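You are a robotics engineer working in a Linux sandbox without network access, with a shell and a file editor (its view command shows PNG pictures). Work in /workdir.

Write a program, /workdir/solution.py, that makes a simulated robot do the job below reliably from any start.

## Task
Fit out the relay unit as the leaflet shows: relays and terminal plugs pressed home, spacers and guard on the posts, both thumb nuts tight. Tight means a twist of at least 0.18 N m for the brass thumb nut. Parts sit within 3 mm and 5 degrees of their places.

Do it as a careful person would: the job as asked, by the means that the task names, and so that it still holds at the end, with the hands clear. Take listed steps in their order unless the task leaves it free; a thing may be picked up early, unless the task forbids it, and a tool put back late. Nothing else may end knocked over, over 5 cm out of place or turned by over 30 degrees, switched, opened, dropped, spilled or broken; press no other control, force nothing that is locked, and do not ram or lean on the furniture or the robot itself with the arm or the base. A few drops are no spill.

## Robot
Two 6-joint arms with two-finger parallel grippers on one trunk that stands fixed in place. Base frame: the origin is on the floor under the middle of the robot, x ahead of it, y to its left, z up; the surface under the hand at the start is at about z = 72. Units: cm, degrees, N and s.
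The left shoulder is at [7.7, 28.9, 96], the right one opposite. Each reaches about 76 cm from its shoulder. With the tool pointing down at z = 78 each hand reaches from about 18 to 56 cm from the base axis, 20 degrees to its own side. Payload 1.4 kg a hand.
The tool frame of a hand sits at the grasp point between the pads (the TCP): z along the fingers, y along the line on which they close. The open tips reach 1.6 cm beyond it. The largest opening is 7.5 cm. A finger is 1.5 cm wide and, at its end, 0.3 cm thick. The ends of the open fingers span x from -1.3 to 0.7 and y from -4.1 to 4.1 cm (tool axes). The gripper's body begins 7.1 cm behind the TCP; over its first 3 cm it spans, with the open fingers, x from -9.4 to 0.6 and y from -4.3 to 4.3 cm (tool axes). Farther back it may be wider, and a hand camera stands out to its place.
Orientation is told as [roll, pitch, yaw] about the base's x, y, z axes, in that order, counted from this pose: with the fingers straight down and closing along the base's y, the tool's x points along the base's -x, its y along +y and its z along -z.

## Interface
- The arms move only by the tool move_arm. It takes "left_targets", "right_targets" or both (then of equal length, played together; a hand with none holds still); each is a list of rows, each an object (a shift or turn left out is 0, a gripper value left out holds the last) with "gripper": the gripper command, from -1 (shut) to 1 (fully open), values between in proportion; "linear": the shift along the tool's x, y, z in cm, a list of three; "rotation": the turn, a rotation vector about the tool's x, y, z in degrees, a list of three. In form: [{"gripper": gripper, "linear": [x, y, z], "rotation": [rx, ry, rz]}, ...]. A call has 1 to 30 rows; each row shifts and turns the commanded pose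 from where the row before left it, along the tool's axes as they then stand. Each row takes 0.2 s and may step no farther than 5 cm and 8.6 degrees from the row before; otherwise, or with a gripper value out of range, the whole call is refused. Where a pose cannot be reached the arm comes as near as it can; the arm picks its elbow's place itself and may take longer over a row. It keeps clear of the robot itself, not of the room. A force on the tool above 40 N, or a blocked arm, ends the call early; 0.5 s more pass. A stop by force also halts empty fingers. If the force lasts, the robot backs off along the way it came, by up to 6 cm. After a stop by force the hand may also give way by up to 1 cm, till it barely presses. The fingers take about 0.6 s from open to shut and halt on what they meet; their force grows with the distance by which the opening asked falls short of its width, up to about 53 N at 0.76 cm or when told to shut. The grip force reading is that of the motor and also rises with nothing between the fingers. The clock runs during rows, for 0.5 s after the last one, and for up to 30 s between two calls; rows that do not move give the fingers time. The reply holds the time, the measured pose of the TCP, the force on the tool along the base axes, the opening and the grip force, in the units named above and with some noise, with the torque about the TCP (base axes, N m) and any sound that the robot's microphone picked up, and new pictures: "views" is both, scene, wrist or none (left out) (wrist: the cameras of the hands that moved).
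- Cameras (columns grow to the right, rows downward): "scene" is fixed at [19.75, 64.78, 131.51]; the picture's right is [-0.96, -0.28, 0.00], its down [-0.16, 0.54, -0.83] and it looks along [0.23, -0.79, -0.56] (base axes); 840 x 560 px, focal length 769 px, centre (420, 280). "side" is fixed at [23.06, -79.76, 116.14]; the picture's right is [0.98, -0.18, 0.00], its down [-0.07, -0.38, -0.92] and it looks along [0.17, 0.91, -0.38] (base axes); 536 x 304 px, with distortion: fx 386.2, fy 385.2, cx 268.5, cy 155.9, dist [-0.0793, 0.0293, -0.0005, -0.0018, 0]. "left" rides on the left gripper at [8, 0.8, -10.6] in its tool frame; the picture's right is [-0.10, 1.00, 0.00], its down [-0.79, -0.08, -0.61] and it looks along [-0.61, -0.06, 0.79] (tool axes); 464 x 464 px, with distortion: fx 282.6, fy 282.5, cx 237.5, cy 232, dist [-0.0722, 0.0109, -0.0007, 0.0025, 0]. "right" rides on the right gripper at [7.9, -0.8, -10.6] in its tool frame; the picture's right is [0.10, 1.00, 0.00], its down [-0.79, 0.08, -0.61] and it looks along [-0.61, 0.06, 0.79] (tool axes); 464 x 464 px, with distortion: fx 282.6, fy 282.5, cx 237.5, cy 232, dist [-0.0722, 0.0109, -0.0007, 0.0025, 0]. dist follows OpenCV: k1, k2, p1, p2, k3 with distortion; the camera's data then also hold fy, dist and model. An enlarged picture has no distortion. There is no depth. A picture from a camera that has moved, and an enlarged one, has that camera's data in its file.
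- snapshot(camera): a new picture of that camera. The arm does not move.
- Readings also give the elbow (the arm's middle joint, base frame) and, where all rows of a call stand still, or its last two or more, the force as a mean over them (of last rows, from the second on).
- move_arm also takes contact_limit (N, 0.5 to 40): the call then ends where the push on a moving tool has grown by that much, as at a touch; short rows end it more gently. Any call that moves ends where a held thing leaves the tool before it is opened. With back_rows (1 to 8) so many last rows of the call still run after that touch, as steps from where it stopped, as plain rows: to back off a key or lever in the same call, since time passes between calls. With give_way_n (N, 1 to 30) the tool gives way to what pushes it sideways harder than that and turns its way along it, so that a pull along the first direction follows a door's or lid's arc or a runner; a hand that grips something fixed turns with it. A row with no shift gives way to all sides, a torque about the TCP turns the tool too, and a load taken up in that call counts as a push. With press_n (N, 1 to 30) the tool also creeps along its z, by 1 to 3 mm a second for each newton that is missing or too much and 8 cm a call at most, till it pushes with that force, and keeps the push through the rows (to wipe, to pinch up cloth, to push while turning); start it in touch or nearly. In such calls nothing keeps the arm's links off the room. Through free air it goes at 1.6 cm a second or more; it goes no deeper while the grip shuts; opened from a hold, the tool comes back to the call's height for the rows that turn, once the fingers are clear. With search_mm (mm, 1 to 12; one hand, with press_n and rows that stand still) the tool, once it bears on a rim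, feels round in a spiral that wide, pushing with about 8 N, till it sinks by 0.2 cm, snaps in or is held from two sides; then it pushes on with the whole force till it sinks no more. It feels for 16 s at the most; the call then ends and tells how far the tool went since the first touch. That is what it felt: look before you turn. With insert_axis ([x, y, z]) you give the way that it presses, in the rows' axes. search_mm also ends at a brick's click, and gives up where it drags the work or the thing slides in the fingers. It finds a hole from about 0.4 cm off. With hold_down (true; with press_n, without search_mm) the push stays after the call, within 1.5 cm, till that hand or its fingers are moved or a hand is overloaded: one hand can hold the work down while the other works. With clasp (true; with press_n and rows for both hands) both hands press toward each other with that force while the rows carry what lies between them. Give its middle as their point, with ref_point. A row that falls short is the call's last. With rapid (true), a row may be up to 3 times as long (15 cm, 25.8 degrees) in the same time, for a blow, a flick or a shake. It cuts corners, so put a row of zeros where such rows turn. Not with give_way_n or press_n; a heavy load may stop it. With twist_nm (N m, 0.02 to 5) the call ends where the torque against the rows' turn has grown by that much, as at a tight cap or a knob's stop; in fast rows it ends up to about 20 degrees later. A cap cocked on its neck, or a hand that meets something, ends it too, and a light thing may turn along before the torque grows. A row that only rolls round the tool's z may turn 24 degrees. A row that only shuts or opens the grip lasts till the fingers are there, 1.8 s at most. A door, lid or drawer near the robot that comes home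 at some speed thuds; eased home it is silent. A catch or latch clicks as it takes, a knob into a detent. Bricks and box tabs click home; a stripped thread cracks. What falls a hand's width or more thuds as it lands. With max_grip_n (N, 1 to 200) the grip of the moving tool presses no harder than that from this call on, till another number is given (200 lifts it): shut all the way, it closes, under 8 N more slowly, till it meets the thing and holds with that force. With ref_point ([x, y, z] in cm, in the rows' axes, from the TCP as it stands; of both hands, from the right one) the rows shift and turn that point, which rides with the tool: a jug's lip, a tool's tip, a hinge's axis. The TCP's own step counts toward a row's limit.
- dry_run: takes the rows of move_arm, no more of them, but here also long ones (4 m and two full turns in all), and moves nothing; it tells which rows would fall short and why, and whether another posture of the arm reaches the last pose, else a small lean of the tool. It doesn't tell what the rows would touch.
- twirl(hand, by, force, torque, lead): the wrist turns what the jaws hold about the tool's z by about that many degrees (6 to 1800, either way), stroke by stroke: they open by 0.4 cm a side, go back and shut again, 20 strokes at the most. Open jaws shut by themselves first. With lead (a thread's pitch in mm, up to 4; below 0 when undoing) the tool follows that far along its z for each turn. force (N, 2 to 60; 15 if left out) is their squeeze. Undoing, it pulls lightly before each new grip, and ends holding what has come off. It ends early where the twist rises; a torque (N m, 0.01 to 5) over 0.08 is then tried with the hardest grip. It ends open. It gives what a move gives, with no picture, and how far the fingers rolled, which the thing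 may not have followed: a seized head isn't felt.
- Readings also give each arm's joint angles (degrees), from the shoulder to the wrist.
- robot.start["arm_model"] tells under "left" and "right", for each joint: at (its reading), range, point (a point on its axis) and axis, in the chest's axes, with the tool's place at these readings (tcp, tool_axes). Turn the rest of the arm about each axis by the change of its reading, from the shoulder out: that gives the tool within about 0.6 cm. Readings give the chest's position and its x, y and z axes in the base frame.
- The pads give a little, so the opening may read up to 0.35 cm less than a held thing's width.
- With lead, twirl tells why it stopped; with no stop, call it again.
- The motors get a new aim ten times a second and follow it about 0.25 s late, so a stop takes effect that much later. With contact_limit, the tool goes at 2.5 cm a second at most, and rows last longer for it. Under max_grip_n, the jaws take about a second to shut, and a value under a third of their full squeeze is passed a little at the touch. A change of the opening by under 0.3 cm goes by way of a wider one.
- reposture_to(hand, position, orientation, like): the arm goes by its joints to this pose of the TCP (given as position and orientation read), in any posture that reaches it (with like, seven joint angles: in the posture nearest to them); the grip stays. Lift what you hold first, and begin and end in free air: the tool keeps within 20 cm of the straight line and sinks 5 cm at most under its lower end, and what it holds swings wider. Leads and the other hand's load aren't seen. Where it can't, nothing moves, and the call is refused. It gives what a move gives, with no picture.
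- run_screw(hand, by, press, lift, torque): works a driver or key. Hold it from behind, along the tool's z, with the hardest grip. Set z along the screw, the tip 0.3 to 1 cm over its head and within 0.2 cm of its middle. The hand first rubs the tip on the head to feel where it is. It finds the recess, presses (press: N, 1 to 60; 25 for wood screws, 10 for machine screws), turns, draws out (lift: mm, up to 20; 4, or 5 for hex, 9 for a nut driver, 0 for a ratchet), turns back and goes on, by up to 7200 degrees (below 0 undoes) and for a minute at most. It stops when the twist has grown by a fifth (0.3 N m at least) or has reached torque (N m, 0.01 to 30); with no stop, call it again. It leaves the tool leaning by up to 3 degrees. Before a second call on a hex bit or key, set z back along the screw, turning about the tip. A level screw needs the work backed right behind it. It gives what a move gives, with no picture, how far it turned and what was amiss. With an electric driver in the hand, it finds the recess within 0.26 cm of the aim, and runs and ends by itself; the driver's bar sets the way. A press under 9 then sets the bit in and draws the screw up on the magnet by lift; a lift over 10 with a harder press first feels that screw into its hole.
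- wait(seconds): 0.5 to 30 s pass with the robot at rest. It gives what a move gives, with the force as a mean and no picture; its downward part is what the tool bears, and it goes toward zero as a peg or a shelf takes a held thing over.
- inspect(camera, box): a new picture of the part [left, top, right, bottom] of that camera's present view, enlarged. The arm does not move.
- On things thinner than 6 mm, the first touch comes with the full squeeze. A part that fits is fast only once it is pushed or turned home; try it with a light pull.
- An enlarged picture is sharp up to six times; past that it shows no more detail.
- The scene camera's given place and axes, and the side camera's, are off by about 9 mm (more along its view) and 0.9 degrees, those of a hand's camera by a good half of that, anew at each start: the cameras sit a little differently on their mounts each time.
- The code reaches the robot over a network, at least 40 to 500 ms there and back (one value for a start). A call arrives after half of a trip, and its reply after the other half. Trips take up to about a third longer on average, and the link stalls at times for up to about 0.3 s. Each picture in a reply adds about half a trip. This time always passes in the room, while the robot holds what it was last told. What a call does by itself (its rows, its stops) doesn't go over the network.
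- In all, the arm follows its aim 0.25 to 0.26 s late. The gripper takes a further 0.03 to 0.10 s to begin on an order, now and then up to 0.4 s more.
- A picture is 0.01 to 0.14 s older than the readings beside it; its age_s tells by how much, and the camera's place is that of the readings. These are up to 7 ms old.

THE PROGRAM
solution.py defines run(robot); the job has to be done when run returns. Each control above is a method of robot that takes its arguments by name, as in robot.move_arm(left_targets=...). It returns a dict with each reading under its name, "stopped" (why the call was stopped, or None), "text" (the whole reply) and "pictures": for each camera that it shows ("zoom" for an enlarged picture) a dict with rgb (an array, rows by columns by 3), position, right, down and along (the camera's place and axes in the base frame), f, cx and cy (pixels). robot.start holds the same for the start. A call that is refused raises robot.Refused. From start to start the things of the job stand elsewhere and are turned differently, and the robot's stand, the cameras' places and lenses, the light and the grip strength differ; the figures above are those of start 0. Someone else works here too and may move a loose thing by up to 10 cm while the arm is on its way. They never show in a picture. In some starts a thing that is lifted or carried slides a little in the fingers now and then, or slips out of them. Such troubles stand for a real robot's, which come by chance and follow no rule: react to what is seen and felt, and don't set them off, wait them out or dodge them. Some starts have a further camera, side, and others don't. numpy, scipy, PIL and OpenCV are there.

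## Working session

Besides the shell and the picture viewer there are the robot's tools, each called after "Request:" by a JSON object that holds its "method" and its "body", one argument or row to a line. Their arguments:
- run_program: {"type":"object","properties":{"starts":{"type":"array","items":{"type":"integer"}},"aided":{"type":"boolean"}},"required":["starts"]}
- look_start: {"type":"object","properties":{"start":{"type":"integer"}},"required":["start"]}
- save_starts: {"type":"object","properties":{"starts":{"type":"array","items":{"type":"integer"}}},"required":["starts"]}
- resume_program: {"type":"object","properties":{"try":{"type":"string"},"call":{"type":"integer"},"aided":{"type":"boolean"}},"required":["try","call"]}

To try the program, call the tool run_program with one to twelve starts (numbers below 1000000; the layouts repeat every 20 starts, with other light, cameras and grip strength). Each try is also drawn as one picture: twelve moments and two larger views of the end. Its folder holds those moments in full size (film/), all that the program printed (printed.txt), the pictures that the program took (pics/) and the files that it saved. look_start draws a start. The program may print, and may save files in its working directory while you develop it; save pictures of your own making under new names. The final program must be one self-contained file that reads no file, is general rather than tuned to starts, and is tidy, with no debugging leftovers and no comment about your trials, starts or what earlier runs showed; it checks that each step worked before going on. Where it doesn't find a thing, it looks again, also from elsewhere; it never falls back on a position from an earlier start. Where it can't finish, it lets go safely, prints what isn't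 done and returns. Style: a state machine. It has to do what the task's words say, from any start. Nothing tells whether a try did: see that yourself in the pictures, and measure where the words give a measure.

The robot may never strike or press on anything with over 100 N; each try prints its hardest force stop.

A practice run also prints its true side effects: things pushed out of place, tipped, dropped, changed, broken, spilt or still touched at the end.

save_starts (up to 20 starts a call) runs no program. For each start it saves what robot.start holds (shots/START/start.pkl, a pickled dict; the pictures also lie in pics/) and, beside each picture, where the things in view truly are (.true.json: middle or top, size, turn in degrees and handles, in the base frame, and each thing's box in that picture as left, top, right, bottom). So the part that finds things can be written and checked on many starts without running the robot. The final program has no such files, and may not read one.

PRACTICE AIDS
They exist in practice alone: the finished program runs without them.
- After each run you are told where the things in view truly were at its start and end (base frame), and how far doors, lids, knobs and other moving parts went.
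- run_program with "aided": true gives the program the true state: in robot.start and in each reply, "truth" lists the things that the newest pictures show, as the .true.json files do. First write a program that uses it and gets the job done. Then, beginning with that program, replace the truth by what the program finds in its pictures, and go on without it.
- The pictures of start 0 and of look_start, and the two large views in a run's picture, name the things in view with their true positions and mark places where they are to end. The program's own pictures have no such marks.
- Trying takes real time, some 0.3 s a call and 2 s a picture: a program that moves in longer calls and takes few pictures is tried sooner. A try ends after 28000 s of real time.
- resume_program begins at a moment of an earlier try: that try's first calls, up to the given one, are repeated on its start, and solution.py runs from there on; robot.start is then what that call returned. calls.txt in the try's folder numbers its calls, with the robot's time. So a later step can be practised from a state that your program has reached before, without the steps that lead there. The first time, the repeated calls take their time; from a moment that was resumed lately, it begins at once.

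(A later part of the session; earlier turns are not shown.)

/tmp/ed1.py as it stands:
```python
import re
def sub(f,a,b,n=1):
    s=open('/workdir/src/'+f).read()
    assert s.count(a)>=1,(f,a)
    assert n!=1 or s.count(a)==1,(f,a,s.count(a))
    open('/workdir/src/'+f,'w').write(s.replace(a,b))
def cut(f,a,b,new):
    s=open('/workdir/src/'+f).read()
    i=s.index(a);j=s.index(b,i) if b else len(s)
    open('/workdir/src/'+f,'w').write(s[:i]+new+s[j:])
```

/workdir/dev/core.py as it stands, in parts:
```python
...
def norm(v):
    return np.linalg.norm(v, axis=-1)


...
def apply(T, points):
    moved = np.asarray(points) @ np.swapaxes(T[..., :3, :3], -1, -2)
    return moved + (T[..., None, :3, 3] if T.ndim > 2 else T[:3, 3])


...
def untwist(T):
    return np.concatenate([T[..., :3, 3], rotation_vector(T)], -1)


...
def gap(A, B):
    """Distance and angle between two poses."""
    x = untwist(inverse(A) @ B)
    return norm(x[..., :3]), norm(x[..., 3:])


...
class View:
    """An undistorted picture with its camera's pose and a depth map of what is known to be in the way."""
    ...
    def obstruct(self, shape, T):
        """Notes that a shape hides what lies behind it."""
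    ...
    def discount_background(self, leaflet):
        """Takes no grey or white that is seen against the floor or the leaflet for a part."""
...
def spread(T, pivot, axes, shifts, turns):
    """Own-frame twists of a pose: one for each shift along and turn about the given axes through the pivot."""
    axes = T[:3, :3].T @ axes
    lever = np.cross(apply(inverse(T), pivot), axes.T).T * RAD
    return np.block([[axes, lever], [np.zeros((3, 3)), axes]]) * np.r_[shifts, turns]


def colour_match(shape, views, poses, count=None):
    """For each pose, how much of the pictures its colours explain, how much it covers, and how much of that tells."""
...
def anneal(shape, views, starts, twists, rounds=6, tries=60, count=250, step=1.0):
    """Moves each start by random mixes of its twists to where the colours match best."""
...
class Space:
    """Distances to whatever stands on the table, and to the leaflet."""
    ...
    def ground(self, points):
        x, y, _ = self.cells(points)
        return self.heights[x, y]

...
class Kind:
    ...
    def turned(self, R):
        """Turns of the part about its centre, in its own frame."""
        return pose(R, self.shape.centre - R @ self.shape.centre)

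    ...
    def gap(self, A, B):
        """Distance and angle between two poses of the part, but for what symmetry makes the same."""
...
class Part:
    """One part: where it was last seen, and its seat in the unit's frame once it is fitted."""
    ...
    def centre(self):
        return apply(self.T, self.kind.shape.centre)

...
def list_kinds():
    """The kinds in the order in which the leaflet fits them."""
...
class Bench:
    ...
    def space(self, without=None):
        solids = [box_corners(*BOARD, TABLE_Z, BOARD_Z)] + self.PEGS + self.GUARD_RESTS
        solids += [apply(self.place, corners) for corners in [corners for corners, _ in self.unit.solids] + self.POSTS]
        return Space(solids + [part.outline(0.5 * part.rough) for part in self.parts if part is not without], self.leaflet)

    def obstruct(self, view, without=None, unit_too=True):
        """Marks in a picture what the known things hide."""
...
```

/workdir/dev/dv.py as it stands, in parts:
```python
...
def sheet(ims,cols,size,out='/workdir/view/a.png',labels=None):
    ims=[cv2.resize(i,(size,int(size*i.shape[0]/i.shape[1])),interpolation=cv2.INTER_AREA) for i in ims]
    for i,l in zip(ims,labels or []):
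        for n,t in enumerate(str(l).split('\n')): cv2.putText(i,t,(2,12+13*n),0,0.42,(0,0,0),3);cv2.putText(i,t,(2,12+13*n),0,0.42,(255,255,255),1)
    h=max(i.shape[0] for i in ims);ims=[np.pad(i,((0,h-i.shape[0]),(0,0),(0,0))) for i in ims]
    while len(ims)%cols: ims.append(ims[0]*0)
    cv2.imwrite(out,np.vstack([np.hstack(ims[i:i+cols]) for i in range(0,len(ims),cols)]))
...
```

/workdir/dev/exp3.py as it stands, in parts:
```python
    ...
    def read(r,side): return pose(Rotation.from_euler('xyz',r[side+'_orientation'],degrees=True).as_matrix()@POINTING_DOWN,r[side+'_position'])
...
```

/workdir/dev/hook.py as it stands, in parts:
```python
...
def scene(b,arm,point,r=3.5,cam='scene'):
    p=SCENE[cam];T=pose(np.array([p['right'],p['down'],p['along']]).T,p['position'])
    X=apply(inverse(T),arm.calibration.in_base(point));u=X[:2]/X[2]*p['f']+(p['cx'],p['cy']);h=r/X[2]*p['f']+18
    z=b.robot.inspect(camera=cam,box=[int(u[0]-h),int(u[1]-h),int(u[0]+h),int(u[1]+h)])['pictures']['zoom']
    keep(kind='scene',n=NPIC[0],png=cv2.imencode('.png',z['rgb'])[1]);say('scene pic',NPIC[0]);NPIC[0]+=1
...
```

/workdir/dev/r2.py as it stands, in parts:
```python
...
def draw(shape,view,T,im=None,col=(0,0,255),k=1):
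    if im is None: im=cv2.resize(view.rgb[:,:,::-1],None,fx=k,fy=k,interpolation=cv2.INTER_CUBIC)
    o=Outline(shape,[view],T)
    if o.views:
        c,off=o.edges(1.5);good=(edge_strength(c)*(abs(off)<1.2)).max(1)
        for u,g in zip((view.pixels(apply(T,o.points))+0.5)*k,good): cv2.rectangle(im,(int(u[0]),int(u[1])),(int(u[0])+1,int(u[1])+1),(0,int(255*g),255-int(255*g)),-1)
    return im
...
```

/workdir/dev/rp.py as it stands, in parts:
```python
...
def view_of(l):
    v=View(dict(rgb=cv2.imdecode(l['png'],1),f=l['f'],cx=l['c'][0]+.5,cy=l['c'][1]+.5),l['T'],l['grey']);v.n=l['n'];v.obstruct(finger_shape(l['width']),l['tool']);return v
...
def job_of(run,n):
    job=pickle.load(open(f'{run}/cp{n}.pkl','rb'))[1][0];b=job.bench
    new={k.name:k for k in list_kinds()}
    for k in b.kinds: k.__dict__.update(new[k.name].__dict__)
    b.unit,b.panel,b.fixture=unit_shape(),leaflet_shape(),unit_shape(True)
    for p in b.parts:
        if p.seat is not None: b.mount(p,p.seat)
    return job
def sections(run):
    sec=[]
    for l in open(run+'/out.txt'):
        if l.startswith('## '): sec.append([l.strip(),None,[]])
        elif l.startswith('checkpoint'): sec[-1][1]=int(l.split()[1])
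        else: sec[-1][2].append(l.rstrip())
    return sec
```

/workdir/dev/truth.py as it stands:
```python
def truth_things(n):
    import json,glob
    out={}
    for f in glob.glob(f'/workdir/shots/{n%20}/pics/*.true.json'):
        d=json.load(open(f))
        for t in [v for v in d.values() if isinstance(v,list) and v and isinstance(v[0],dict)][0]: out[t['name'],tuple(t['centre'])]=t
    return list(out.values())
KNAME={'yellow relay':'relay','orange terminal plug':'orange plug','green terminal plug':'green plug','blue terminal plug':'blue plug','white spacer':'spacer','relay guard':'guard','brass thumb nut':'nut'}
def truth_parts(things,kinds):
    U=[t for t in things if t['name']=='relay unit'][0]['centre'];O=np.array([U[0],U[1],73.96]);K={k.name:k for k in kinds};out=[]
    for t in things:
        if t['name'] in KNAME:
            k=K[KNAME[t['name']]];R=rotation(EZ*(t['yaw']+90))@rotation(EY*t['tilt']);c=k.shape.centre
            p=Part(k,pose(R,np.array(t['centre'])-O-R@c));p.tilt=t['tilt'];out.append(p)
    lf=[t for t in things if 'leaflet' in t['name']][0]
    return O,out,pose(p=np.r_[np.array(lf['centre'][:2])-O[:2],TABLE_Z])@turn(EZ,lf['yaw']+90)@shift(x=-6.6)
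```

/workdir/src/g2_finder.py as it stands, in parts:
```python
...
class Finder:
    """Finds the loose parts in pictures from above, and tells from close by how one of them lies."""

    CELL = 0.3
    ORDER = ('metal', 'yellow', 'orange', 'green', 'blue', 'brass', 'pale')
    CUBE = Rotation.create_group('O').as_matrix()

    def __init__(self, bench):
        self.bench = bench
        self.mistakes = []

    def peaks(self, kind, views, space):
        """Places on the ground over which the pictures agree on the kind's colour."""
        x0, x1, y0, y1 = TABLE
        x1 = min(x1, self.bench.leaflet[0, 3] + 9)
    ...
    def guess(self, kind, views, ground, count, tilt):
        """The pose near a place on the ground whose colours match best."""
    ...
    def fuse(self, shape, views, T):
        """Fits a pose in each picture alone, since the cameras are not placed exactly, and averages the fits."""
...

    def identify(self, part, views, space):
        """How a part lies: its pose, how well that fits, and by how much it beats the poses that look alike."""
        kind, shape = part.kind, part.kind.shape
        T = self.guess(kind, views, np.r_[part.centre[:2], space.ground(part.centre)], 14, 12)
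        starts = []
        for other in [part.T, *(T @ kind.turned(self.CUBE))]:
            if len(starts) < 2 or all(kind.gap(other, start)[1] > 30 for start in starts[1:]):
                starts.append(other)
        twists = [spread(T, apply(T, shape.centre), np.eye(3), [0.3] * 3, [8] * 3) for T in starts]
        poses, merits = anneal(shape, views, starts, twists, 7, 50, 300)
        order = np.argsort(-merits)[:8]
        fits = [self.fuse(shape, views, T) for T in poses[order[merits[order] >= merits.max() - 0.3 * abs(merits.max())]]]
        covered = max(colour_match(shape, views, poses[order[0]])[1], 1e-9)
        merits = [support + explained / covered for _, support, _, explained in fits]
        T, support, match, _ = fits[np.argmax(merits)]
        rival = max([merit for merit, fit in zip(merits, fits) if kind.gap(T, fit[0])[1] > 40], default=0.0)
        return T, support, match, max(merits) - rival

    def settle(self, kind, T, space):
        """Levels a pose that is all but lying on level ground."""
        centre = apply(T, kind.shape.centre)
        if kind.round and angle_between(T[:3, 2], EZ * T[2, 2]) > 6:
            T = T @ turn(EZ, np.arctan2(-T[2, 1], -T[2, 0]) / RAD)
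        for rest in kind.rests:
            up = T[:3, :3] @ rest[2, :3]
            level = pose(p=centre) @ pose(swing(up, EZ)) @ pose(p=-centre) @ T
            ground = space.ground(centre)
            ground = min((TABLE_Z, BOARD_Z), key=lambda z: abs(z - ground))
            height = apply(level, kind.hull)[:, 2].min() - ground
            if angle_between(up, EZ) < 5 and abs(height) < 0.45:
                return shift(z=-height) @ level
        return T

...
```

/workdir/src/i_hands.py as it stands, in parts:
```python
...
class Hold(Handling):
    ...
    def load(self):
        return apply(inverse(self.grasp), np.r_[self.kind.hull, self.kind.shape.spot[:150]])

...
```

```bash
cd /workdir/runs; for r in 024_*; do echo "$r: $(grep SETBACK $r/out.txt | sed 's/SETBACK Setback//' | sort | uniq -c | tr '\n' ' ') $(tail -1 $r/out.txt)"; done; awk '/^## EXAMINE nut/{on=1} on' 024_start171/out.txt | grep -vE "check|stroke|gripped|seated|unit |in hand|option|checkpoint" | cut -c1-220 | tail -90
```

```text
024_start161:  cpu 113 wall 1731
024_start162:       1 ('the green plug is not seen where it was')  cpu 127 wall 2169
024_start165:  cpu 94 wall 1750
024_start167:       1 ('the hand was stopped with the nut')       1 ('the left arm was held up on its way')       1 ('the nut is not seen as it should sit in the fingers')  cpu 165 wall 2056
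024_start168:  cpu 101 wall 1773
024_start171:  cpu 107 wall 1454
024_start173:       1 ('the guard is not seen where it was')  cpu 103 wall 1897
024_start174:  cpu 96 wall 1915
024_start175:       1 ('the unit is not seen where it stood')  cpu 140 wall 1859
024_start176:  cpu 106 wall 1725
024_start177:       1 ('the nut is not seen where it was')  cpu 96 wall 1805
024_start179:  cpu 102 wall 1655
## EXAMINE nut clock 729
examine nut [191, 192] [-10.73 6.17 -1.26 -0.08 -0.47 -131.33] sup 0.86 match 0.91 lead 0.26
## PICK nut clock 737
  plan left width 2.6 total 1.2 tool [-0.99 -9.97 -11.30] at [-10.73 6.18 -0.41]
  pick fit [-0.10 0.06 -0.13 0.35 -0.28 0.32] sup 0.77 match 0.91 pic 193
  at grasp [-0.00 -0.12 0.03 0.07 -0.34 0.26]
  closed 2.42 2.6
## ROUTE nut clock 750
  route True [1.80 6.80 5.25 0.00 0.00 0.00] tool [-2.15 -9.50 -30.56]
## INSERT nut clock 753
  measured [-0.07 0.01 3.91 0.42 0.12 -0.09]
  measured [0.05 -0.05 2.44 0.20 -0.17 -0.03]
 peck [0.00 0.00]
  measured [-0.05 0.04 1.74 0.01 0.20 0.11]
  push 0.55 [0.01 0.01 0.53 -0.19 0.09 0.09] F [-0.40 -1.00 2.90] M [-0.10 0.05 -0.02] w 2.42 
  measured [-0.01 0.02 0.59 -0.24 0.09 0.46]
  push 0.32 [-0.01 -0.00 0.60 -0.31 0.03 0.06] F [0.20 -0.70 2.40] M [-0.01 -0.05 -0.01] w 2.38 
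  measured [-0.02 0.03 0.59 -0.11 -0.07 -2.26]
## CHECK nut clock 771
## CHOOSE nut clock 777
## SCREW nut clock 777
  tighten [0.27 0.23 0.20 0.14 0.28 0.43 0.36 0.40] angle -27 (array([-0.25, -0.04, 0.05]), np.float64(-23.707900005684934)) F [0.40 0.50 0.50] M [-0.05 -0.01 0.40] w 2.31 
## CHOOSE nut clock 1095
## EXAMINE nut clock 1095
examine nut [265, 266] [6.98 -13.70 -0.92 -15.83 84.60 26.70] sup 0.36 match 0.49 lead 0.16
examine nut [265, 266, 267] [6.95 -13.55 -0.96 -12.93 84.62 19.48] sup 0.26 match 0.51 lead 0.06
## SURVEY nut clock 1114
leads nut 
spots nut -0.01 [7.60 -13.30 -0.80]
## CHOOSE nut clock 1152
## SURVEY nut clock 1152
leads nut 
spots nut 0.03 [7.60 -13.40 -0.70]
## CHOOSE nut clock 1191
## EXAMINE nut clock 1191
examine nut [288, 289] [7.14 -13.72 -1.15 -18.78 84.94 23.63] sup 0.33 match 0.57 lead 0.12
examine nut [288, 289, 290] [7.15 -13.71 -1.20 -107.83 -25.51 -118.27] sup 0.33 match 0.57 lead 0.19
## SURVEY nut clock 1204
leads nut 
spots nut -0.21 [7.50 -13.40 -0.70]
## CHOOSE nut clock 1242
## SURVEY nut clock 1242
leads nut 
spots nut -0.27 [7.60 -13.30 -0.80]
## CHOOSE nut clock 1279
## SURVEY nut clock 1279
leads nut 
spots nut -0.23 [7.60 -13.30 -0.70]
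## CHOOSE nut clock 1316
## SURVEY nut clock 1316
leads nut 
spots nut -0.25 [7.60 -13.30 -0.80]
## CHOOSE nut clock 1354
## SURVEY nut clock 1354
## FINISH nut clock 1354
cpu 107 wall 1454
```

```bash
cd /workdir/dev; cat show.py | head -20; python3 show.py 024_start171 265,266,267,288,289,290 3 460; grep leaflet ../runs/024_start171/out.txt | head -2; python3 - <<'P'
import json,glob
for f in sorted(glob.glob('/workdir/shots/11/pics/*scene.true.json')):
    for t in json.load(open(f)) if isinstance(json.load(open(f)),list) else json.load(open(f)).values(): print(t)
P
```

```text
from dv import *
import sys
run=glob.glob('../runs/'+sys.argv[1])[0];want=[]
for a in sys.argv[2].split(','):
    want+=list(range(int(a.split('-')[0]),int(a.split('-')[-1])+1))
P={l['n']:l for l in load(run) if 'png' in l};want=[n for n in want if n in P]
cols=int(sys.argv[3]) if len(sys.argv)>3 else min(4,len(want));size=int(sys.argv[4]) if len(sys.argv)>4 else 400
sheet([cv2.imdecode(P[n]['png'],1)[:,:,::-1].copy() for n in want],cols,size,labels=want)
leaflet [11.52 -2.55 -1.96 -0.00 -0.00 0.01] sup 0.72 match 0.56
0.0
[{'name': 'white spacer', 'centre': [58.3, 26.3, 74.4], 'size': [1.4, 1.4, 4.9], 'yaw': 13.0, 'tilt': 0, 'foot_top_z': [72.0, 76.9], 'box': [303, 444, 315, 468]}, {'name': 'white spacer', 'centre': [39.0, -15.8, 75.3], 'size': [1.4, 1.4, 4.9], 'yaw': 55.0, 'tilt': 0, 'foot_top_z': [72.9, 77.8], 'box': [382, 217, 390, 241]}, {'name': 'relay guard', 'centre': [32.5, -12.3, 74.6], 'size': [16.0, 3.8, 1.1], 'yaw': -89.0, 'tilt': 0, 'foot_top_z': [74.1, 75.2], 'box': [405, 206, 446, 273]}, {'name': 'yellow relay', 'centre': [34.5, 1.1, 75.0], 'size': [2.1, 2.7, 4.2], 'yaw': 51.0, 'tilt': 0, 'foot_top_z': [72.9, 77.1], 'box': [420, 282, 440, 308]}, {'name': 'yellow relay', 'centre':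 [23.8, 0.5, 74.1], 'size': [2.1, 2.7, 4.2], 'yaw': 177.0, 'tilt': 0, 'foot_top_z': [72.0, 76.2], 'box': [481, 286, 497, 299]}, {'name': 'yellow relay', 'centre': [39.0, 18.3, 75.0], 'size': [2.1, 2.7, 4.2], 'yaw': 45.0, 'tilt': 0, 'foot_top_z': [72.9, 77.1], 'box': [415, 370, 437, 398]}, {'name': 'orange terminal plug', 'centre': [43.0, -10.9, 73.9], 'size': [2.1, 1.5, 2.0], 'yaw': 175.0, 'tilt': 0, 'foot_top_z': [72.9, 74.9], 'box': [363, 250, 376, 264]}, {'name': 'green terminal plug', 'centre': [26.8, -19.8, 73.9], 'size': [2.9, 1.5, 2.0], 'yaw': 137.0, 'tilt': 0, 'foot_top_z': [72.9, 74.9]}, {'name': 'blue terminal plug', 'centre': [25.3, 16.5, 73.5], 'size': [3.8, 1.5, 2.0], 'yaw': 125.0, 'tilt': 20, 'foot_top_z': [72.0, 75.1], 'box': [492, 353, 520, 380]}, {'name': 'brass thumb nut', 'centre': [51.3, -8.7, 73.0], 'size': [2.6, 2.6, 1.3], 'yaw': 30.0, 'tilt': 44, 'foot_top_z': [71.4, 74.7], 'box': [318, 268, 332, 283]}, {'name': 'brass thumb nut', 'centre': [32.9, 10.9, 73.5], 'size': [2.6, 2.6, 1.3], 'yaw': -131.0, 'tilt': 0, 'foot_top_z': [72.9, 74.2], 'box': [444, 337, 460, 353]}, {'name': 'relay unit', 'centre': [43.7, 4.7, 76.7], 'size': [17.0, 10.6, 7.7], 'yaw': -90.0, 'tilt': 0, 'foot_top_z': [72.9, 80.6], 'box': [342, 270, 422, 375]}, {'name': 'relay unit leaflet', 'centre': [61.9, 2.2, 86.5], 'size': [42.0, 13.6, 29.0], 'yaw': -90.0, 'tilt': 0, 'foot_top_z': [72.0, 101.0], 'box': [217, 124, 329, 457]}]
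```

View /workdir/view/a.png

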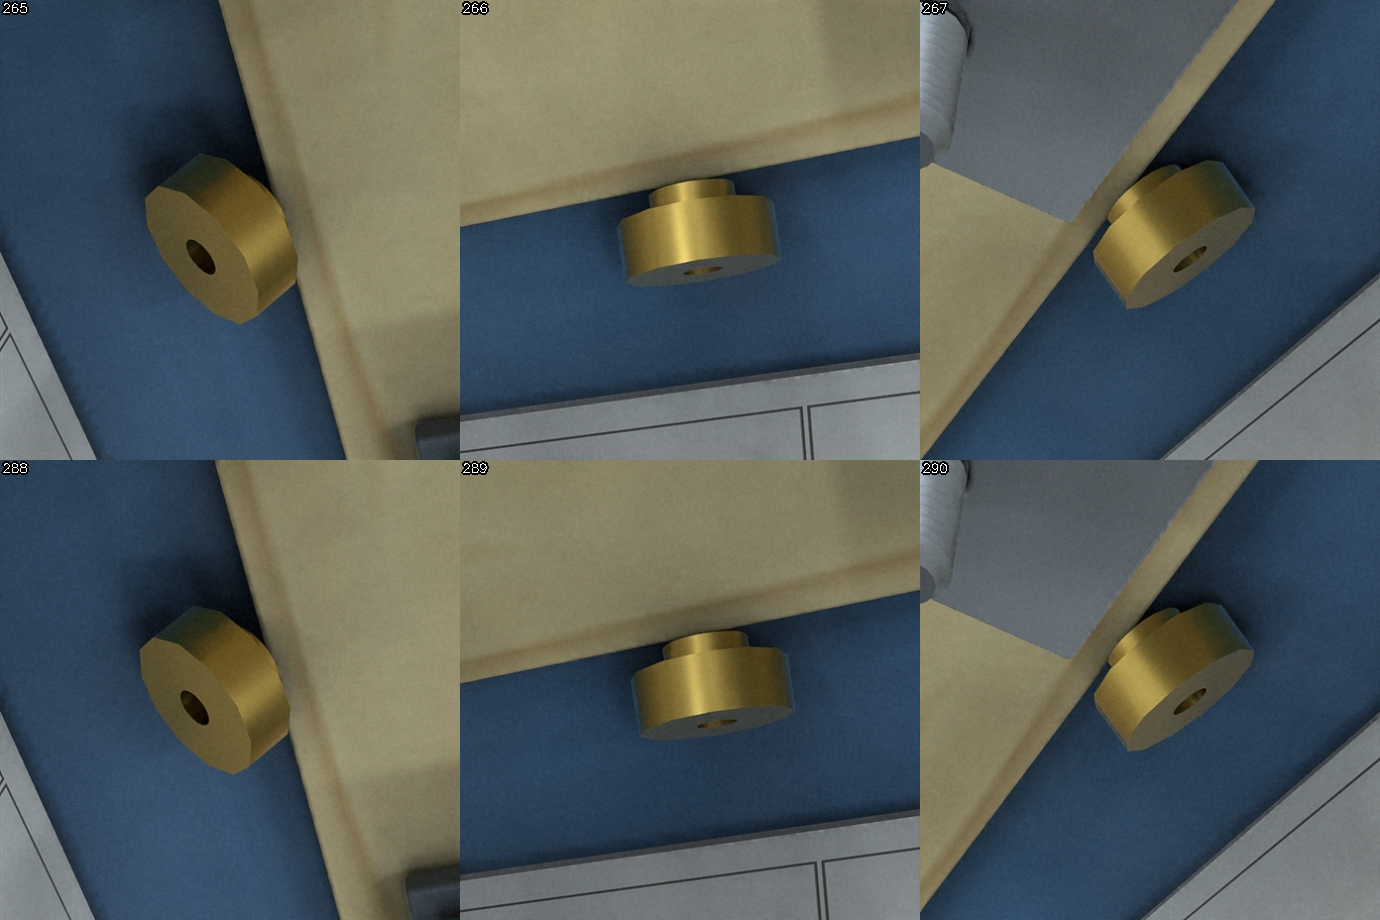

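```bash
cd /workdir/dev; cat rp.py dv.py; grep -l "identify" t*.py; tail -30 t20.py
```

```text
"offline: restore checkpoints, serve logged pictures"
import sys,os,re,glob,pickle,time
G={'__name__':'sol'};os.makedirs('/tmp/rp',exist_ok=True);here=os.getcwd();src=open('core.py').read()+open('hook.py').read();os.chdir('/tmp/rp');exec(src,G);os.chdir(here)
globals().update({k:v for k,v in G.items() if not k.startswith('__')})
OUT=[]
G['say']=lambda *a:OUT.append(' '.join(map(str,a)))
def load(run):
    out=[]
    with open(f'{run}/log.pkl','rb') as f:
        while True:
            try: out.append(pickle.load(f))
            except EOFError: return out
def view_of(l):
    v=View(dict(rgb=cv2.imdecode(l['png'],1),f=l['f'],cx=l['c'][0]+.5,cy=l['c'][1]+.5),l['T'],l['grey']);v.n=l['n'];v.obstruct(finger_shape(l['width']),l['tool']);return v
def serve(arm,P,ns):
    ns=list(ns);arm.q,arm.width=P[ns[0]]['q'],P[ns[0]]['width']
    arm.look=lambda *a:view_of(P[ns.pop(0)])
def job_of(run,n):
    job=pickle.load(open(f'{run}/cp{n}.pkl','rb'))[1][0];b=job.bench
    new={k.name:k for k in list_kinds()}
    for k in b.kinds: k.__dict__.update(new[k.name].__dict__)
    b.unit,b.panel,b.fixture=unit_shape(),leaflet_shape(),unit_shape(True)
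    for p in b.parts:
        if p.seat is not None: b.mount(p,p.seat)
    return job
def sections(run):
    sec=[]
    for l in open(run+'/out.txt'):
        if l.startswith('## '): sec.append([l.strip(),None,[]])
        elif l.startswith('checkpoint'): sec[-1][1]=int(l.split()[1])
        else: sec[-1][2].append(l.rstrip())
    return sec
from core import *
import pickle,time,json,glob
np.set_printoptions(precision=2,suppress=True,linewidth=220,formatter={'float':lambda x:f'{x:.2f}'})
def draw(shape,view,T,im=None,col=(0,0,255),k=1):
    if im is None: im=cv2.resize(view.rgb[:,:,::-1],None,fx=k,fy=k,interpolation=cv2.INTER_CUBIC)
    o=Outline(shape,[view],T)
    if o.views:
        for u in (view.pixels(apply(T,o.points))+0.5)*k: cv2.rectangle(im,(int(u[0]),int(u[1])),(int(u[0])+1,int(u[1])+1),col,-1)
    return im
def sheet(ims,cols,size,out='/workdir/view/a.png',labels=None):
    ims=[cv2.resize(i,(size,int(size*i.shape[0]/i.shape[1])),interpolation=cv2.INTER_AREA) for i in ims]
    for i,l in zip(ims,labels or []):
        for n,t in enumerate(str(l).split('\n')): cv2.putText(i,t,(2,12+13*n),0,0.42,(0,0,0),3);cv2.putText(i,t,(2,12+13*n),0,0.42,(255,255,255),1)
    h=max(i.shape[0] for i in ims);ims=[np.pad(i,((0,h-i.shape[0]),(0,0),(0,0))) for i in ims]
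    while len(ims)%cols: ims.append(ims[0]*0)
    cv2.imwrite(out,np.vstack([np.hstack(ims[i:i+cols]) for i in range(0,len(ims),cols)]))
def camera_pose(p): return pose(Rotation.from_matrix(np.array([p['right'],p['down'],p['along']]).T).as_matrix(),p['position'])
def read_pose(r,side): return pose(Rotation.from_euler('xyz',r[side+'_orientation'],degrees=True).as_matrix()@POINTING_DOWN,r[side+'_position'])
def load(run):
    out=[]
    with open(f'{run}/log.pkl','rb') as f:
        while True:
            try: out.append(pickle.load(f))
            except EOFError: return out
def view_of(l,T=None):
    v=View(dict(rgb=cv2.imdecode(l['png'],1),f=l['f'],cx=l['c'][0]+.5,cy=l['c'][1]+.5),l['T'] if T is None else T,l['grey']);v.n=l['n'];return v
from dv import *
exec(open('truth.py').read())
import sys
kinds=list_kinds()
class R: pass
def lean(T): return -np.arcsin(T[...,2,0])/RAD
def yaw(T): return np.arctan2(-T[...,0,1],T[...,1,1])/RAD
for n,name,at in ((1,'relay',(8.9,2.2)),(8,'nut',(7.7,-16.3))):
    r=R();r.start=pickle.load(open(f'../shots/{n}/start.pkl','rb'));b=Bench(r);O,b.parts,b.leaflet=truth_parts(truth_things(n),kinds)
    for a in b.arms: a.calibration.ORIGIN=O
    p=[p for p in b.parts if p.kind.name==name and norm(p.centre[:2]-at)<1][0];k=p.kind
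    print(n,name,p.centre,'leaflet',b.leaflet[:3,3],'zaxis',p.T[:3,2])
    sp=b.space(p)
    for extra in (0,90,180,270):
        T=pose(p=p.centre)@turn(EZ,extra)@pose(p=-p.centre)@p.T
        for a in b.arms:
            tools=T@k.grasps
            ok=(-tools[:,2,2]>0.3)&(abs(tools[:,2,1])<0.7)
            tl=tools[ok];w=k.widths[ok]
            room=np.minimum(a.reach(tl),a.reach(shift(z=3)@tl))
            clear=np.array([min(sp.clearance(a,t[None],ww+g)[0] for g in (0,.9)) for t,ww in zip(tl,w)])
            s=np.minimum((room-2.5)/10,clear-0.1);o=np.argsort(-s)[:3]
            print(extra,a.side,' | '.join('yaw %.0f lean %.0f w %.1f room %.1f clear %.2f'%(yaw(tl[i]),lean(tl[i]),w[i],room[i],clear[i]) for i in o))
```

```bash
cd /workdir/dev; cat > t23.py <<'EOF'
"collect examine cases"
from rp import *
import zlib
cases=[]
for run in sorted(sum((glob.glob('../runs/'+g) for g in sys.argv[1:]),[])):
    P={l['n']:l for l in load(run) if l['kind']=='pic'};cp=None
    for name,n,lines in sections(run):
        cp=n or cp
        ex=[l for l in lines if l.startswith('examine')]
        if not ex: continue
        ns=eval(re.search(r'\[[\d, ]+\]',ex[-1])[0]);job=job_of(run,cp);b=job.bench
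        part=[p for p in b.parts if norm(p.centre-P[ns[0]]['point'])<0.05]
        if not part: continue
        part=part[0];views=[]
        for k in ns:
            v=b.obstruct(view_of(P[k]),part);v.discount_background(b.leaflet);views.append((P[k]['png'],v.f,v.c,v.T,v.grey,v.cover))
        sp=b.space(part)
        cases.append(dict(run=run[-3:],kind=part.kind.name,T=part.T,views=views,heights=zlib.compress(pickle.dumps(sp.heights)),leaflet=b.leaflet,log=ex[-1]))
pickle.dump(cases,open('/tmp/exam.pkl','wb'));print(len(cases))
EOF
time python3 t23.py '021_*' '024_*'; python3 - <<'P'
import pickle,re
for i,c in enumerate(pickle.load(open('/tmp/exam.pkl','rb'))):
    s=float(re.search(r'sup (\S+)',c['log'])[1]);m=float(re.search(r'match (\S+)',c['log'])[1])
    if s<0.66 or m<0.5 or len(c['views'])>2: print(i,c['run'],c['log'])
P
```

```text
295
3 123 examine orange plug [82, 83, 84, 85] [-17.51 8.10 -1.34 -13.64 -89.25 -14.30] sup 0.89 match 0.83 lead 0.28
4 123 examine green plug [111, 112, 113] [-19.32 -9.66 -2.10 -0.12 -0.51 76.40] sup 0.88 match 0.68 lead 0.17
7 123 examine spacer [167, 168] [16.26 14.04 2.26 156.07 -11.45 -65.53] sup 0.47 match 0.95 lead 1.34
8 123 examine spacer [169, 170] [14.32 13.63 2.82 174.81 -12.90 -33.98] sup 0.46 match 0.94 lead 1.31
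9 123 examine spacer [171, 172, 173] [14.15 13.61 2.91 172.81 -18.16 -31.14] sup 0.48 match 0.76 lead 1.06
10 123 examine spacer [175, 176, 177] [14.61 13.17 3.61 174.75 -11.74 -31.01] sup 0.39 match 0.87 lead 0.06
18 124 examine orange plug [62, 63, 64, 65] [-2.04 14.58 -1.47 0.17 -0.08 41.12] sup 0.96 match 0.85 lead 0.18
19 124 examine green plug [80, 81, 82] [-0.84 -25.34 -1.56 27.24 3.60 16.58] sup 0.95 match 0.67 lead 0.16
23 124 examine spacer [171, 172, 173] [10.54 25.09 1.90 96.29 111.21 27.61] sup 0.12 match 0.51 lead 0.16
24 124 examine spacer [184, 185, 186] [-5.29 -35.10 0.29 -61.96 127.16 30.37] sup 0.16 match 0.34 lead 0.20
32 126 examine relay [34, 35, 36] [8.16 15.31 -0.79 -125.24 -2.82 -126.80] sup 0.91 match 0.67 lead 0.17
45 128 examine orange plug [108, 109, 110, 111] [-11.09 1.44 -1.36 0.05 -0.05 5.77] sup 0.71 match 0.44 lead 1.12
46 128 examine orange plug [113, 114] [-8.63 -3.61 0.54 -84.73 22.19 -64.14] sup 0.00 match 0.00 lead 0.00
47 128 examine orange plug [125, 126, 127, 128] [-12.88 9.21 -1.34 -0.13 -0.03 4.23] sup 0.89 match 0.83 lead 0.16
61 131 examine blue plug [168, 169, 170] [-17.84 11.74 -1.68 24.97 -8.95 -141.66] sup 0.88 match 0.79 lead 0.19
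67 134 examine orange plug [74, 75, 76, 77] [-18.69 11.82 -2.12 0.22 -0.15 23.82] sup 0.94 match 0.83 lead 0.14
68 134 examine green plug [92, 93, 94] [-0.30 -28.25 -2.14 -0.12 -0.16 -6.31] sup 0.93 match 0.57 lead 0.14
79 135 examine relay [46, 47, 48] [-18.26 -4.10 -0.87 -58.55 -83.38 83.11] sup 0.92 match 0.51 lead 0.12
81 135 examine orange plug [71, 72, 73, 74] [-0.39 -12.98 -1.32 -0.08 -0.15 6.08] sup 0.95 match 0.84 lead 0.11
92 138 examine orange plug [78, 79, 80, 81] [-0.22 -12.44 -1.35 0.25 -0.06 1.80] sup 0.95 match 0.84 lead 0.12
93 138 examine green plug [96, 97, 98] [-11.28 3.83 -1.27 0.07 -0.55 -88.26] sup 0.97 match 0.79 lead 0.22
105 140 examine green plug [83, 84] [3.53 -27.93 -2.26 0.07 -0.48 29.45] sup 0.91 match 0.47 lead 0.12
117 149 examine orange plug [70, 71, 72, 73] [-4.10 -13.21 -1.39 0.11 -0.24 -3.75] sup 0.95 match 0.84 lead 0.14
129 150 examine orange plug [82, 83, 84, 85, 86] [0.77 -18.91 -1.30 -0.16 -0.15 27.71] sup 0.93 match 0.83 lead 0.05
130 150 examine green plug [101, 102, 103] [7.38 11.43 -1.51 -13.61 21.11 -64.67] sup 0.83 match 0.70 lead 1.55
137 150 examine nut [303, 304] [-2.83 14.33 0.41 -3.63 -123.59 1.42] sup 0.00 match -0.41 lead 0.00
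142 152 examine orange plug [78, 79, 80] [-18.94 -12.40 -2.30 -0.16 -0.39 108.82] sup 0.98 match 0.82 lead 0.22
147 152 examine spacer [163, 164] [-15.30 23.84 -0.80 60.74 -33.42 144.09] sup 0.64 match 0.75 lead 0.81
148 152 examine spacer [166, 167, 168] [-12.71 26.54 2.09 85.03 128.81 -21.90] sup 0.04 match 0.16 lead -0.08
149 152 examine spacer [179, 180, 181] [24.38 19.42 -0.51 -46.22 95.82 108.86] sup 0.33 match 0.93 lead 0.12
158 161 examine green plug [95, 96, 97] [2.94 13.45 -1.31 -0.05 -0.35 -50.81] sup 0.95 match 0.70 lead 0.16
170 162 examine green plug [91, 92] [-7.61 13.92 0.66 52.18 106.23 -104.83] sup 0.32 match -0.86 lead 0.22
172 162 examine blue plug [119, 120, 121, 122] [-18.22 -13.68 -2.27 0.08 -0.23 -4.35] sup 0.93 match 0.71 lead 0.11
181 165 examine orange plug [62, 63, 64] [-14.62 4.71 -1.30 0.22 -0.46 -88.65] sup 0.93 match 0.84 lead 0.19
194 167 examine blue plug [111, 112, 113] [-1.19 13.21 -1.37 -0.20 -0.23 -83.81] sup 0.90 match 0.74 lead 0.19
201 167 examine nut [280, 281, 282, 283, 284] [-8.50 7.34 0.20 73.34 -164.33 -0.47] sup 0.78 match 0.91 lead 0.04
206 168 examine orange plug [62, 63, 64] [-10.96 1.52 -1.26 0.43 -0.81 5.70] sup 0.78 match 0.69 lead 0.42
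219 171 examine blue plug [110, 111, 112] [-17.87 11.73 -1.68 24.64 -8.89 -141.94] sup 0.90 match 0.75 lead 0.10
224 171 examine nut [265, 266, 267] [6.95 -13.55 -0.96 -12.93 84.62 19.48] sup 0.26 match 0.51 lead 0.06
225 171 examine nut [288, 289, 290] [7.15 -13.71 -1.20 -107.83 -25.51 -118.27] sup 0.33 match 0.57 lead 0.19
242 174 examine orange plug [62, 63, 64, 65] [-18.68 11.97 -2.20 0.22 -0.35 23.93] sup 0.96 match 0.82 lead 0.13
243 174 examine green plug [80, 81, 82, 83, 84] [-0.33 -28.28 -2.11 -0.21 -0.30 -6.25] sup 0.97 match 0.51 lead 0.06
244 174 examine blue plug [99, 100, 101] [-11.52 -4.53 -1.33 0.01 -0.72 -27.44] sup 0.96 match 0.78 lead 0.13
252 175 examine relay [46, 47, 48] [-18.19 -4.10 -1.01 -57.83 -84.51 81.63] sup 0.88 match 0.55 lead 0.14
253 175 examine orange plug [71, 72, 73, 74, 75] [-0.37 -12.99 -1.31 -0.16 -0.26 6.00] sup 0.94 match 0.82 lead 0.08
266 176 examine blue plug [112, 113, 114] [1.86 20.45 -1.52 -19.62 3.72 25.22] sup 0.90 match 0.78 lead 0.13
270 176 examine nut [199, 200, 201] [-17.53 -15.39 -1.58 4.13 -44.78 15.98] sup 0.89 match 0.83 lead 0.62
287 179 examine orange plug [72, 73, 74] [0.14 13.68 -1.46 0.22 -0.27 -63.23] sup 0.96 match 0.85 lead 0.21
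288 179 examine green plug [89, 90, 91] [2.05 -25.22 -1.49 24.61 2.10 -10.56] sup 0.96 match 0.73 lead 1.74
real	3m24.563s
user	3m39.059s
sys	0m3.544s
```

```bash
cd /workdir; cat > /tmp/e24.py <<'EOF'
exec(open('/tmp/ed1.py').read())
sub('g2_finder.py',"    CUBE = Rotation.create_group('O').as_matrix()\n","    TURNS = [Rotation.create_group(name).as_matrix() for name in 'OI']\n")
cut('g2_finder.py',"    def identify(","    def settle",'''    def candidates(self, kind, views, first, T, turns):
        """Fits of the part that begin at a first pose, and at another one turned every way."""
        shape, starts = kind.shape, [first]
        for other in T @ kind.turned(turns):
            if all(kind.gap(other, start)[1] > 25 for start in starts[1:]):
                starts.append(other)
        twists = [spread(T, apply(T, shape.centre), np.eye(3), [0.3] * 3, [8] * 3) for T in starts]
        poses, merits = anneal(shape, views, starts, twists, 7, 50, 300)
        order = np.argsort(-merits)[:8]
        return [self.fuse(shape, views, T) for T in poses[order[merits[order] >= merits.max() - 0.3 * abs(merits.max())]]]

    def identify(self, part, views, space):
        """How a part lies: its pose, how well that fits, and by how much it beats the poses that look alike."""
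        kind, first, fits = part.kind, part.T, []
        T = self.guess(kind, views, np.r_[part.centre[:2], space.ground(part.centre)], 14, 12)
        for turns in self.TURNS + self.TURNS[1:]:
            fits += self.candidates(kind, views, first, T, turns)
            covered = max(colour_match(kind.shape, views, fits[0][0])[1], 1e-9)
            merits = [support + explained / covered for _, support, _, explained in fits]
            T, support, match, _ = fits[np.argmax(merits)]
            if support > 0.7 or match < 0.2:
                break
            first = T
        rival = max([merit for merit, fit in zip(merits, fits) if kind.gap(T, fit[0])[1] > 40], default=0.0)
        return T, support, match, max(merits) - rival

''')
EOF
python3 /tmp/e24.py; python3 dev/build.py; cd dev; cat > t24.py <<'EOF'
"replay examine cases"
from rp import *
import zlib
C=pickle.load(open('/tmp/exam.pkl','rb'));K={k.name:k for k in list_kinds()};F=Finder(None)
def setup(c):
    views=[]
    for png,f,cc,T,grey,cover in c['views']:
        v=View(dict(rgb=cv2.imdecode(png,1),f=f,cx=cc[0]+.5,cy=cc[1]+.5),T,grey);v.cover=cover;v.discount_background(c['leaflet']);views.append(v)
    sp=Space.__new__(Space);sp.heights=pickle.loads(zlib.decompress(c['heights']))
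    return Part(K[c['kind']],c['T']),views,sp
if __name__=='__main__':
    import dv;ims=[];lab=[]
    for i in map(int,sys.argv[1].split(',')):
        c=C[i];part,views,sp=setup(c);t=time.time();T,s,m,l=F.identify(part,views,sp)
        print(i,c['run'],c['log'],'\n     ->',untwist(T),'sup %.2f match %.2f lead %.2f  %.1fs'%(s,m,l,time.time()-t),flush=True)
        for v in views[:3]: ims.append(dv.draw(part.kind.shape,v,T));lab.append(i)
    dv.sheet(ims,6,260,labels=lab)
EOF
python3 t24.py 224,225,7,8,9,10,23,24,147,149,201,170
```

```text
224 171 examine nut [265, 266, 267] [6.95 -13.55 -0.96 -12.93 84.62 19.48] sup 0.26 match 0.51 lead 0.06 
     -> [7.21 -13.19 -1.59 -65.02 5.30 -159.09] sup 0.91 match 0.50 lead 0.35  5.7s
225 171 examine nut [288, 289, 290] [7.15 -13.71 -1.20 -107.83 -25.51 -118.27] sup 0.33 match 0.57 lead 0.19 
     -> [7.18 -13.22 -1.56 30.04 37.20 73.62] sup 0.93 match 0.51 lead 0.47  3.6s
7 123 examine spacer [167, 168] [16.26 14.04 2.26 156.07 -11.45 -65.53] sup 0.47 match 0.95 lead 1.34 
     -> [16.20 14.11 2.41 45.06 -123.01 -11.15] sup 0.58 match 0.94 lead 1.48  1.4s
8 123 examine spacer [169, 170] [14.32 13.63 2.82 174.81 -12.90 -33.98] sup 0.46 match 0.94 lead 1.31 
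     -> [14.32 13.63 2.82 174.81 -12.90 -33.98] sup 0.46 match 0.94 lead 0.24  1.5s
9 123 examine spacer [171, 172, 173] [14.15 13.61 2.91 172.81 -18.16 -31.14] sup 0.48 match 0.76 lead 1.06 
     -> [14.15 13.61 2.91 172.81 -18.16 -31.14] sup 0.48 match 0.76 lead 0.27  1.8s
10 123 examine spacer [175, 176, 177] [14.61 13.17 3.61 174.75 -11.74 -31.01] sup 0.39 match 0.87 lead 0.06 
     -> [15.98 13.38 5.05 -18.59 -155.00 7.21] sup 0.42 match 0.93 lead 0.24  2.0s
23 124 examine spacer [171, 172, 173] [10.54 25.09 1.90 96.29 111.21 27.61] sup 0.12 match 0.51 lead 0.16 
     -> [11.08 24.92 -3.13 6.49 22.32 57.21] sup 0.16 match 0.59 lead 0.01  1.2s
24 124 examine spacer [184, 185, 186] [-5.29 -35.10 0.29 -61.96 127.16 30.37] sup 0.16 match 0.34 lead 0.20 
     -> [-3.46 -32.27 -3.41 40.56 21.08 -129.70] sup 0.26 match 0.29 lead 0.11  1.4s
147 152 examine spacer [163, 164] [-15.30 23.84 -0.80 60.74 -33.42 144.09] sup 0.64 match 0.75 lead 0.81 
     -> [-15.39 23.86 -0.79 62.16 -35.34 147.27] sup 0.66 match 0.75 lead 0.86  0.8s
149 152 examine spacer [179, 180, 181] [24.38 19.42 -0.51 -46.22 95.82 108.86] sup 0.33 match 0.93 lead 0.12 
     -> [23.94 19.07 -0.21 -93.83 4.92 -3.12] sup 0.35 match 0.93 lead 1.18  2.3s
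201 167 examine nut [280, 281, 282, 283, 284] [-8.50 7.34 0.20 73.34 -164.33 -0.47] sup 0.78 match 0.91 lead 0.04 
     -> [-8.51 7.34 0.20 87.30 -157.36 -0.48] sup 0.78 match 0.91 lead 0.03  3.1s
170 162 examine green plug [91, 92] [-7.61 13.92 0.66 52.18 106.23 -104.83] sup 0.32 match -0.86 lead 0.22 
     -> [-7.61 13.92 0.66 52.18 106.23 -104.83] sup 0.32 match -0.86 lead 0.21  0.6s
```

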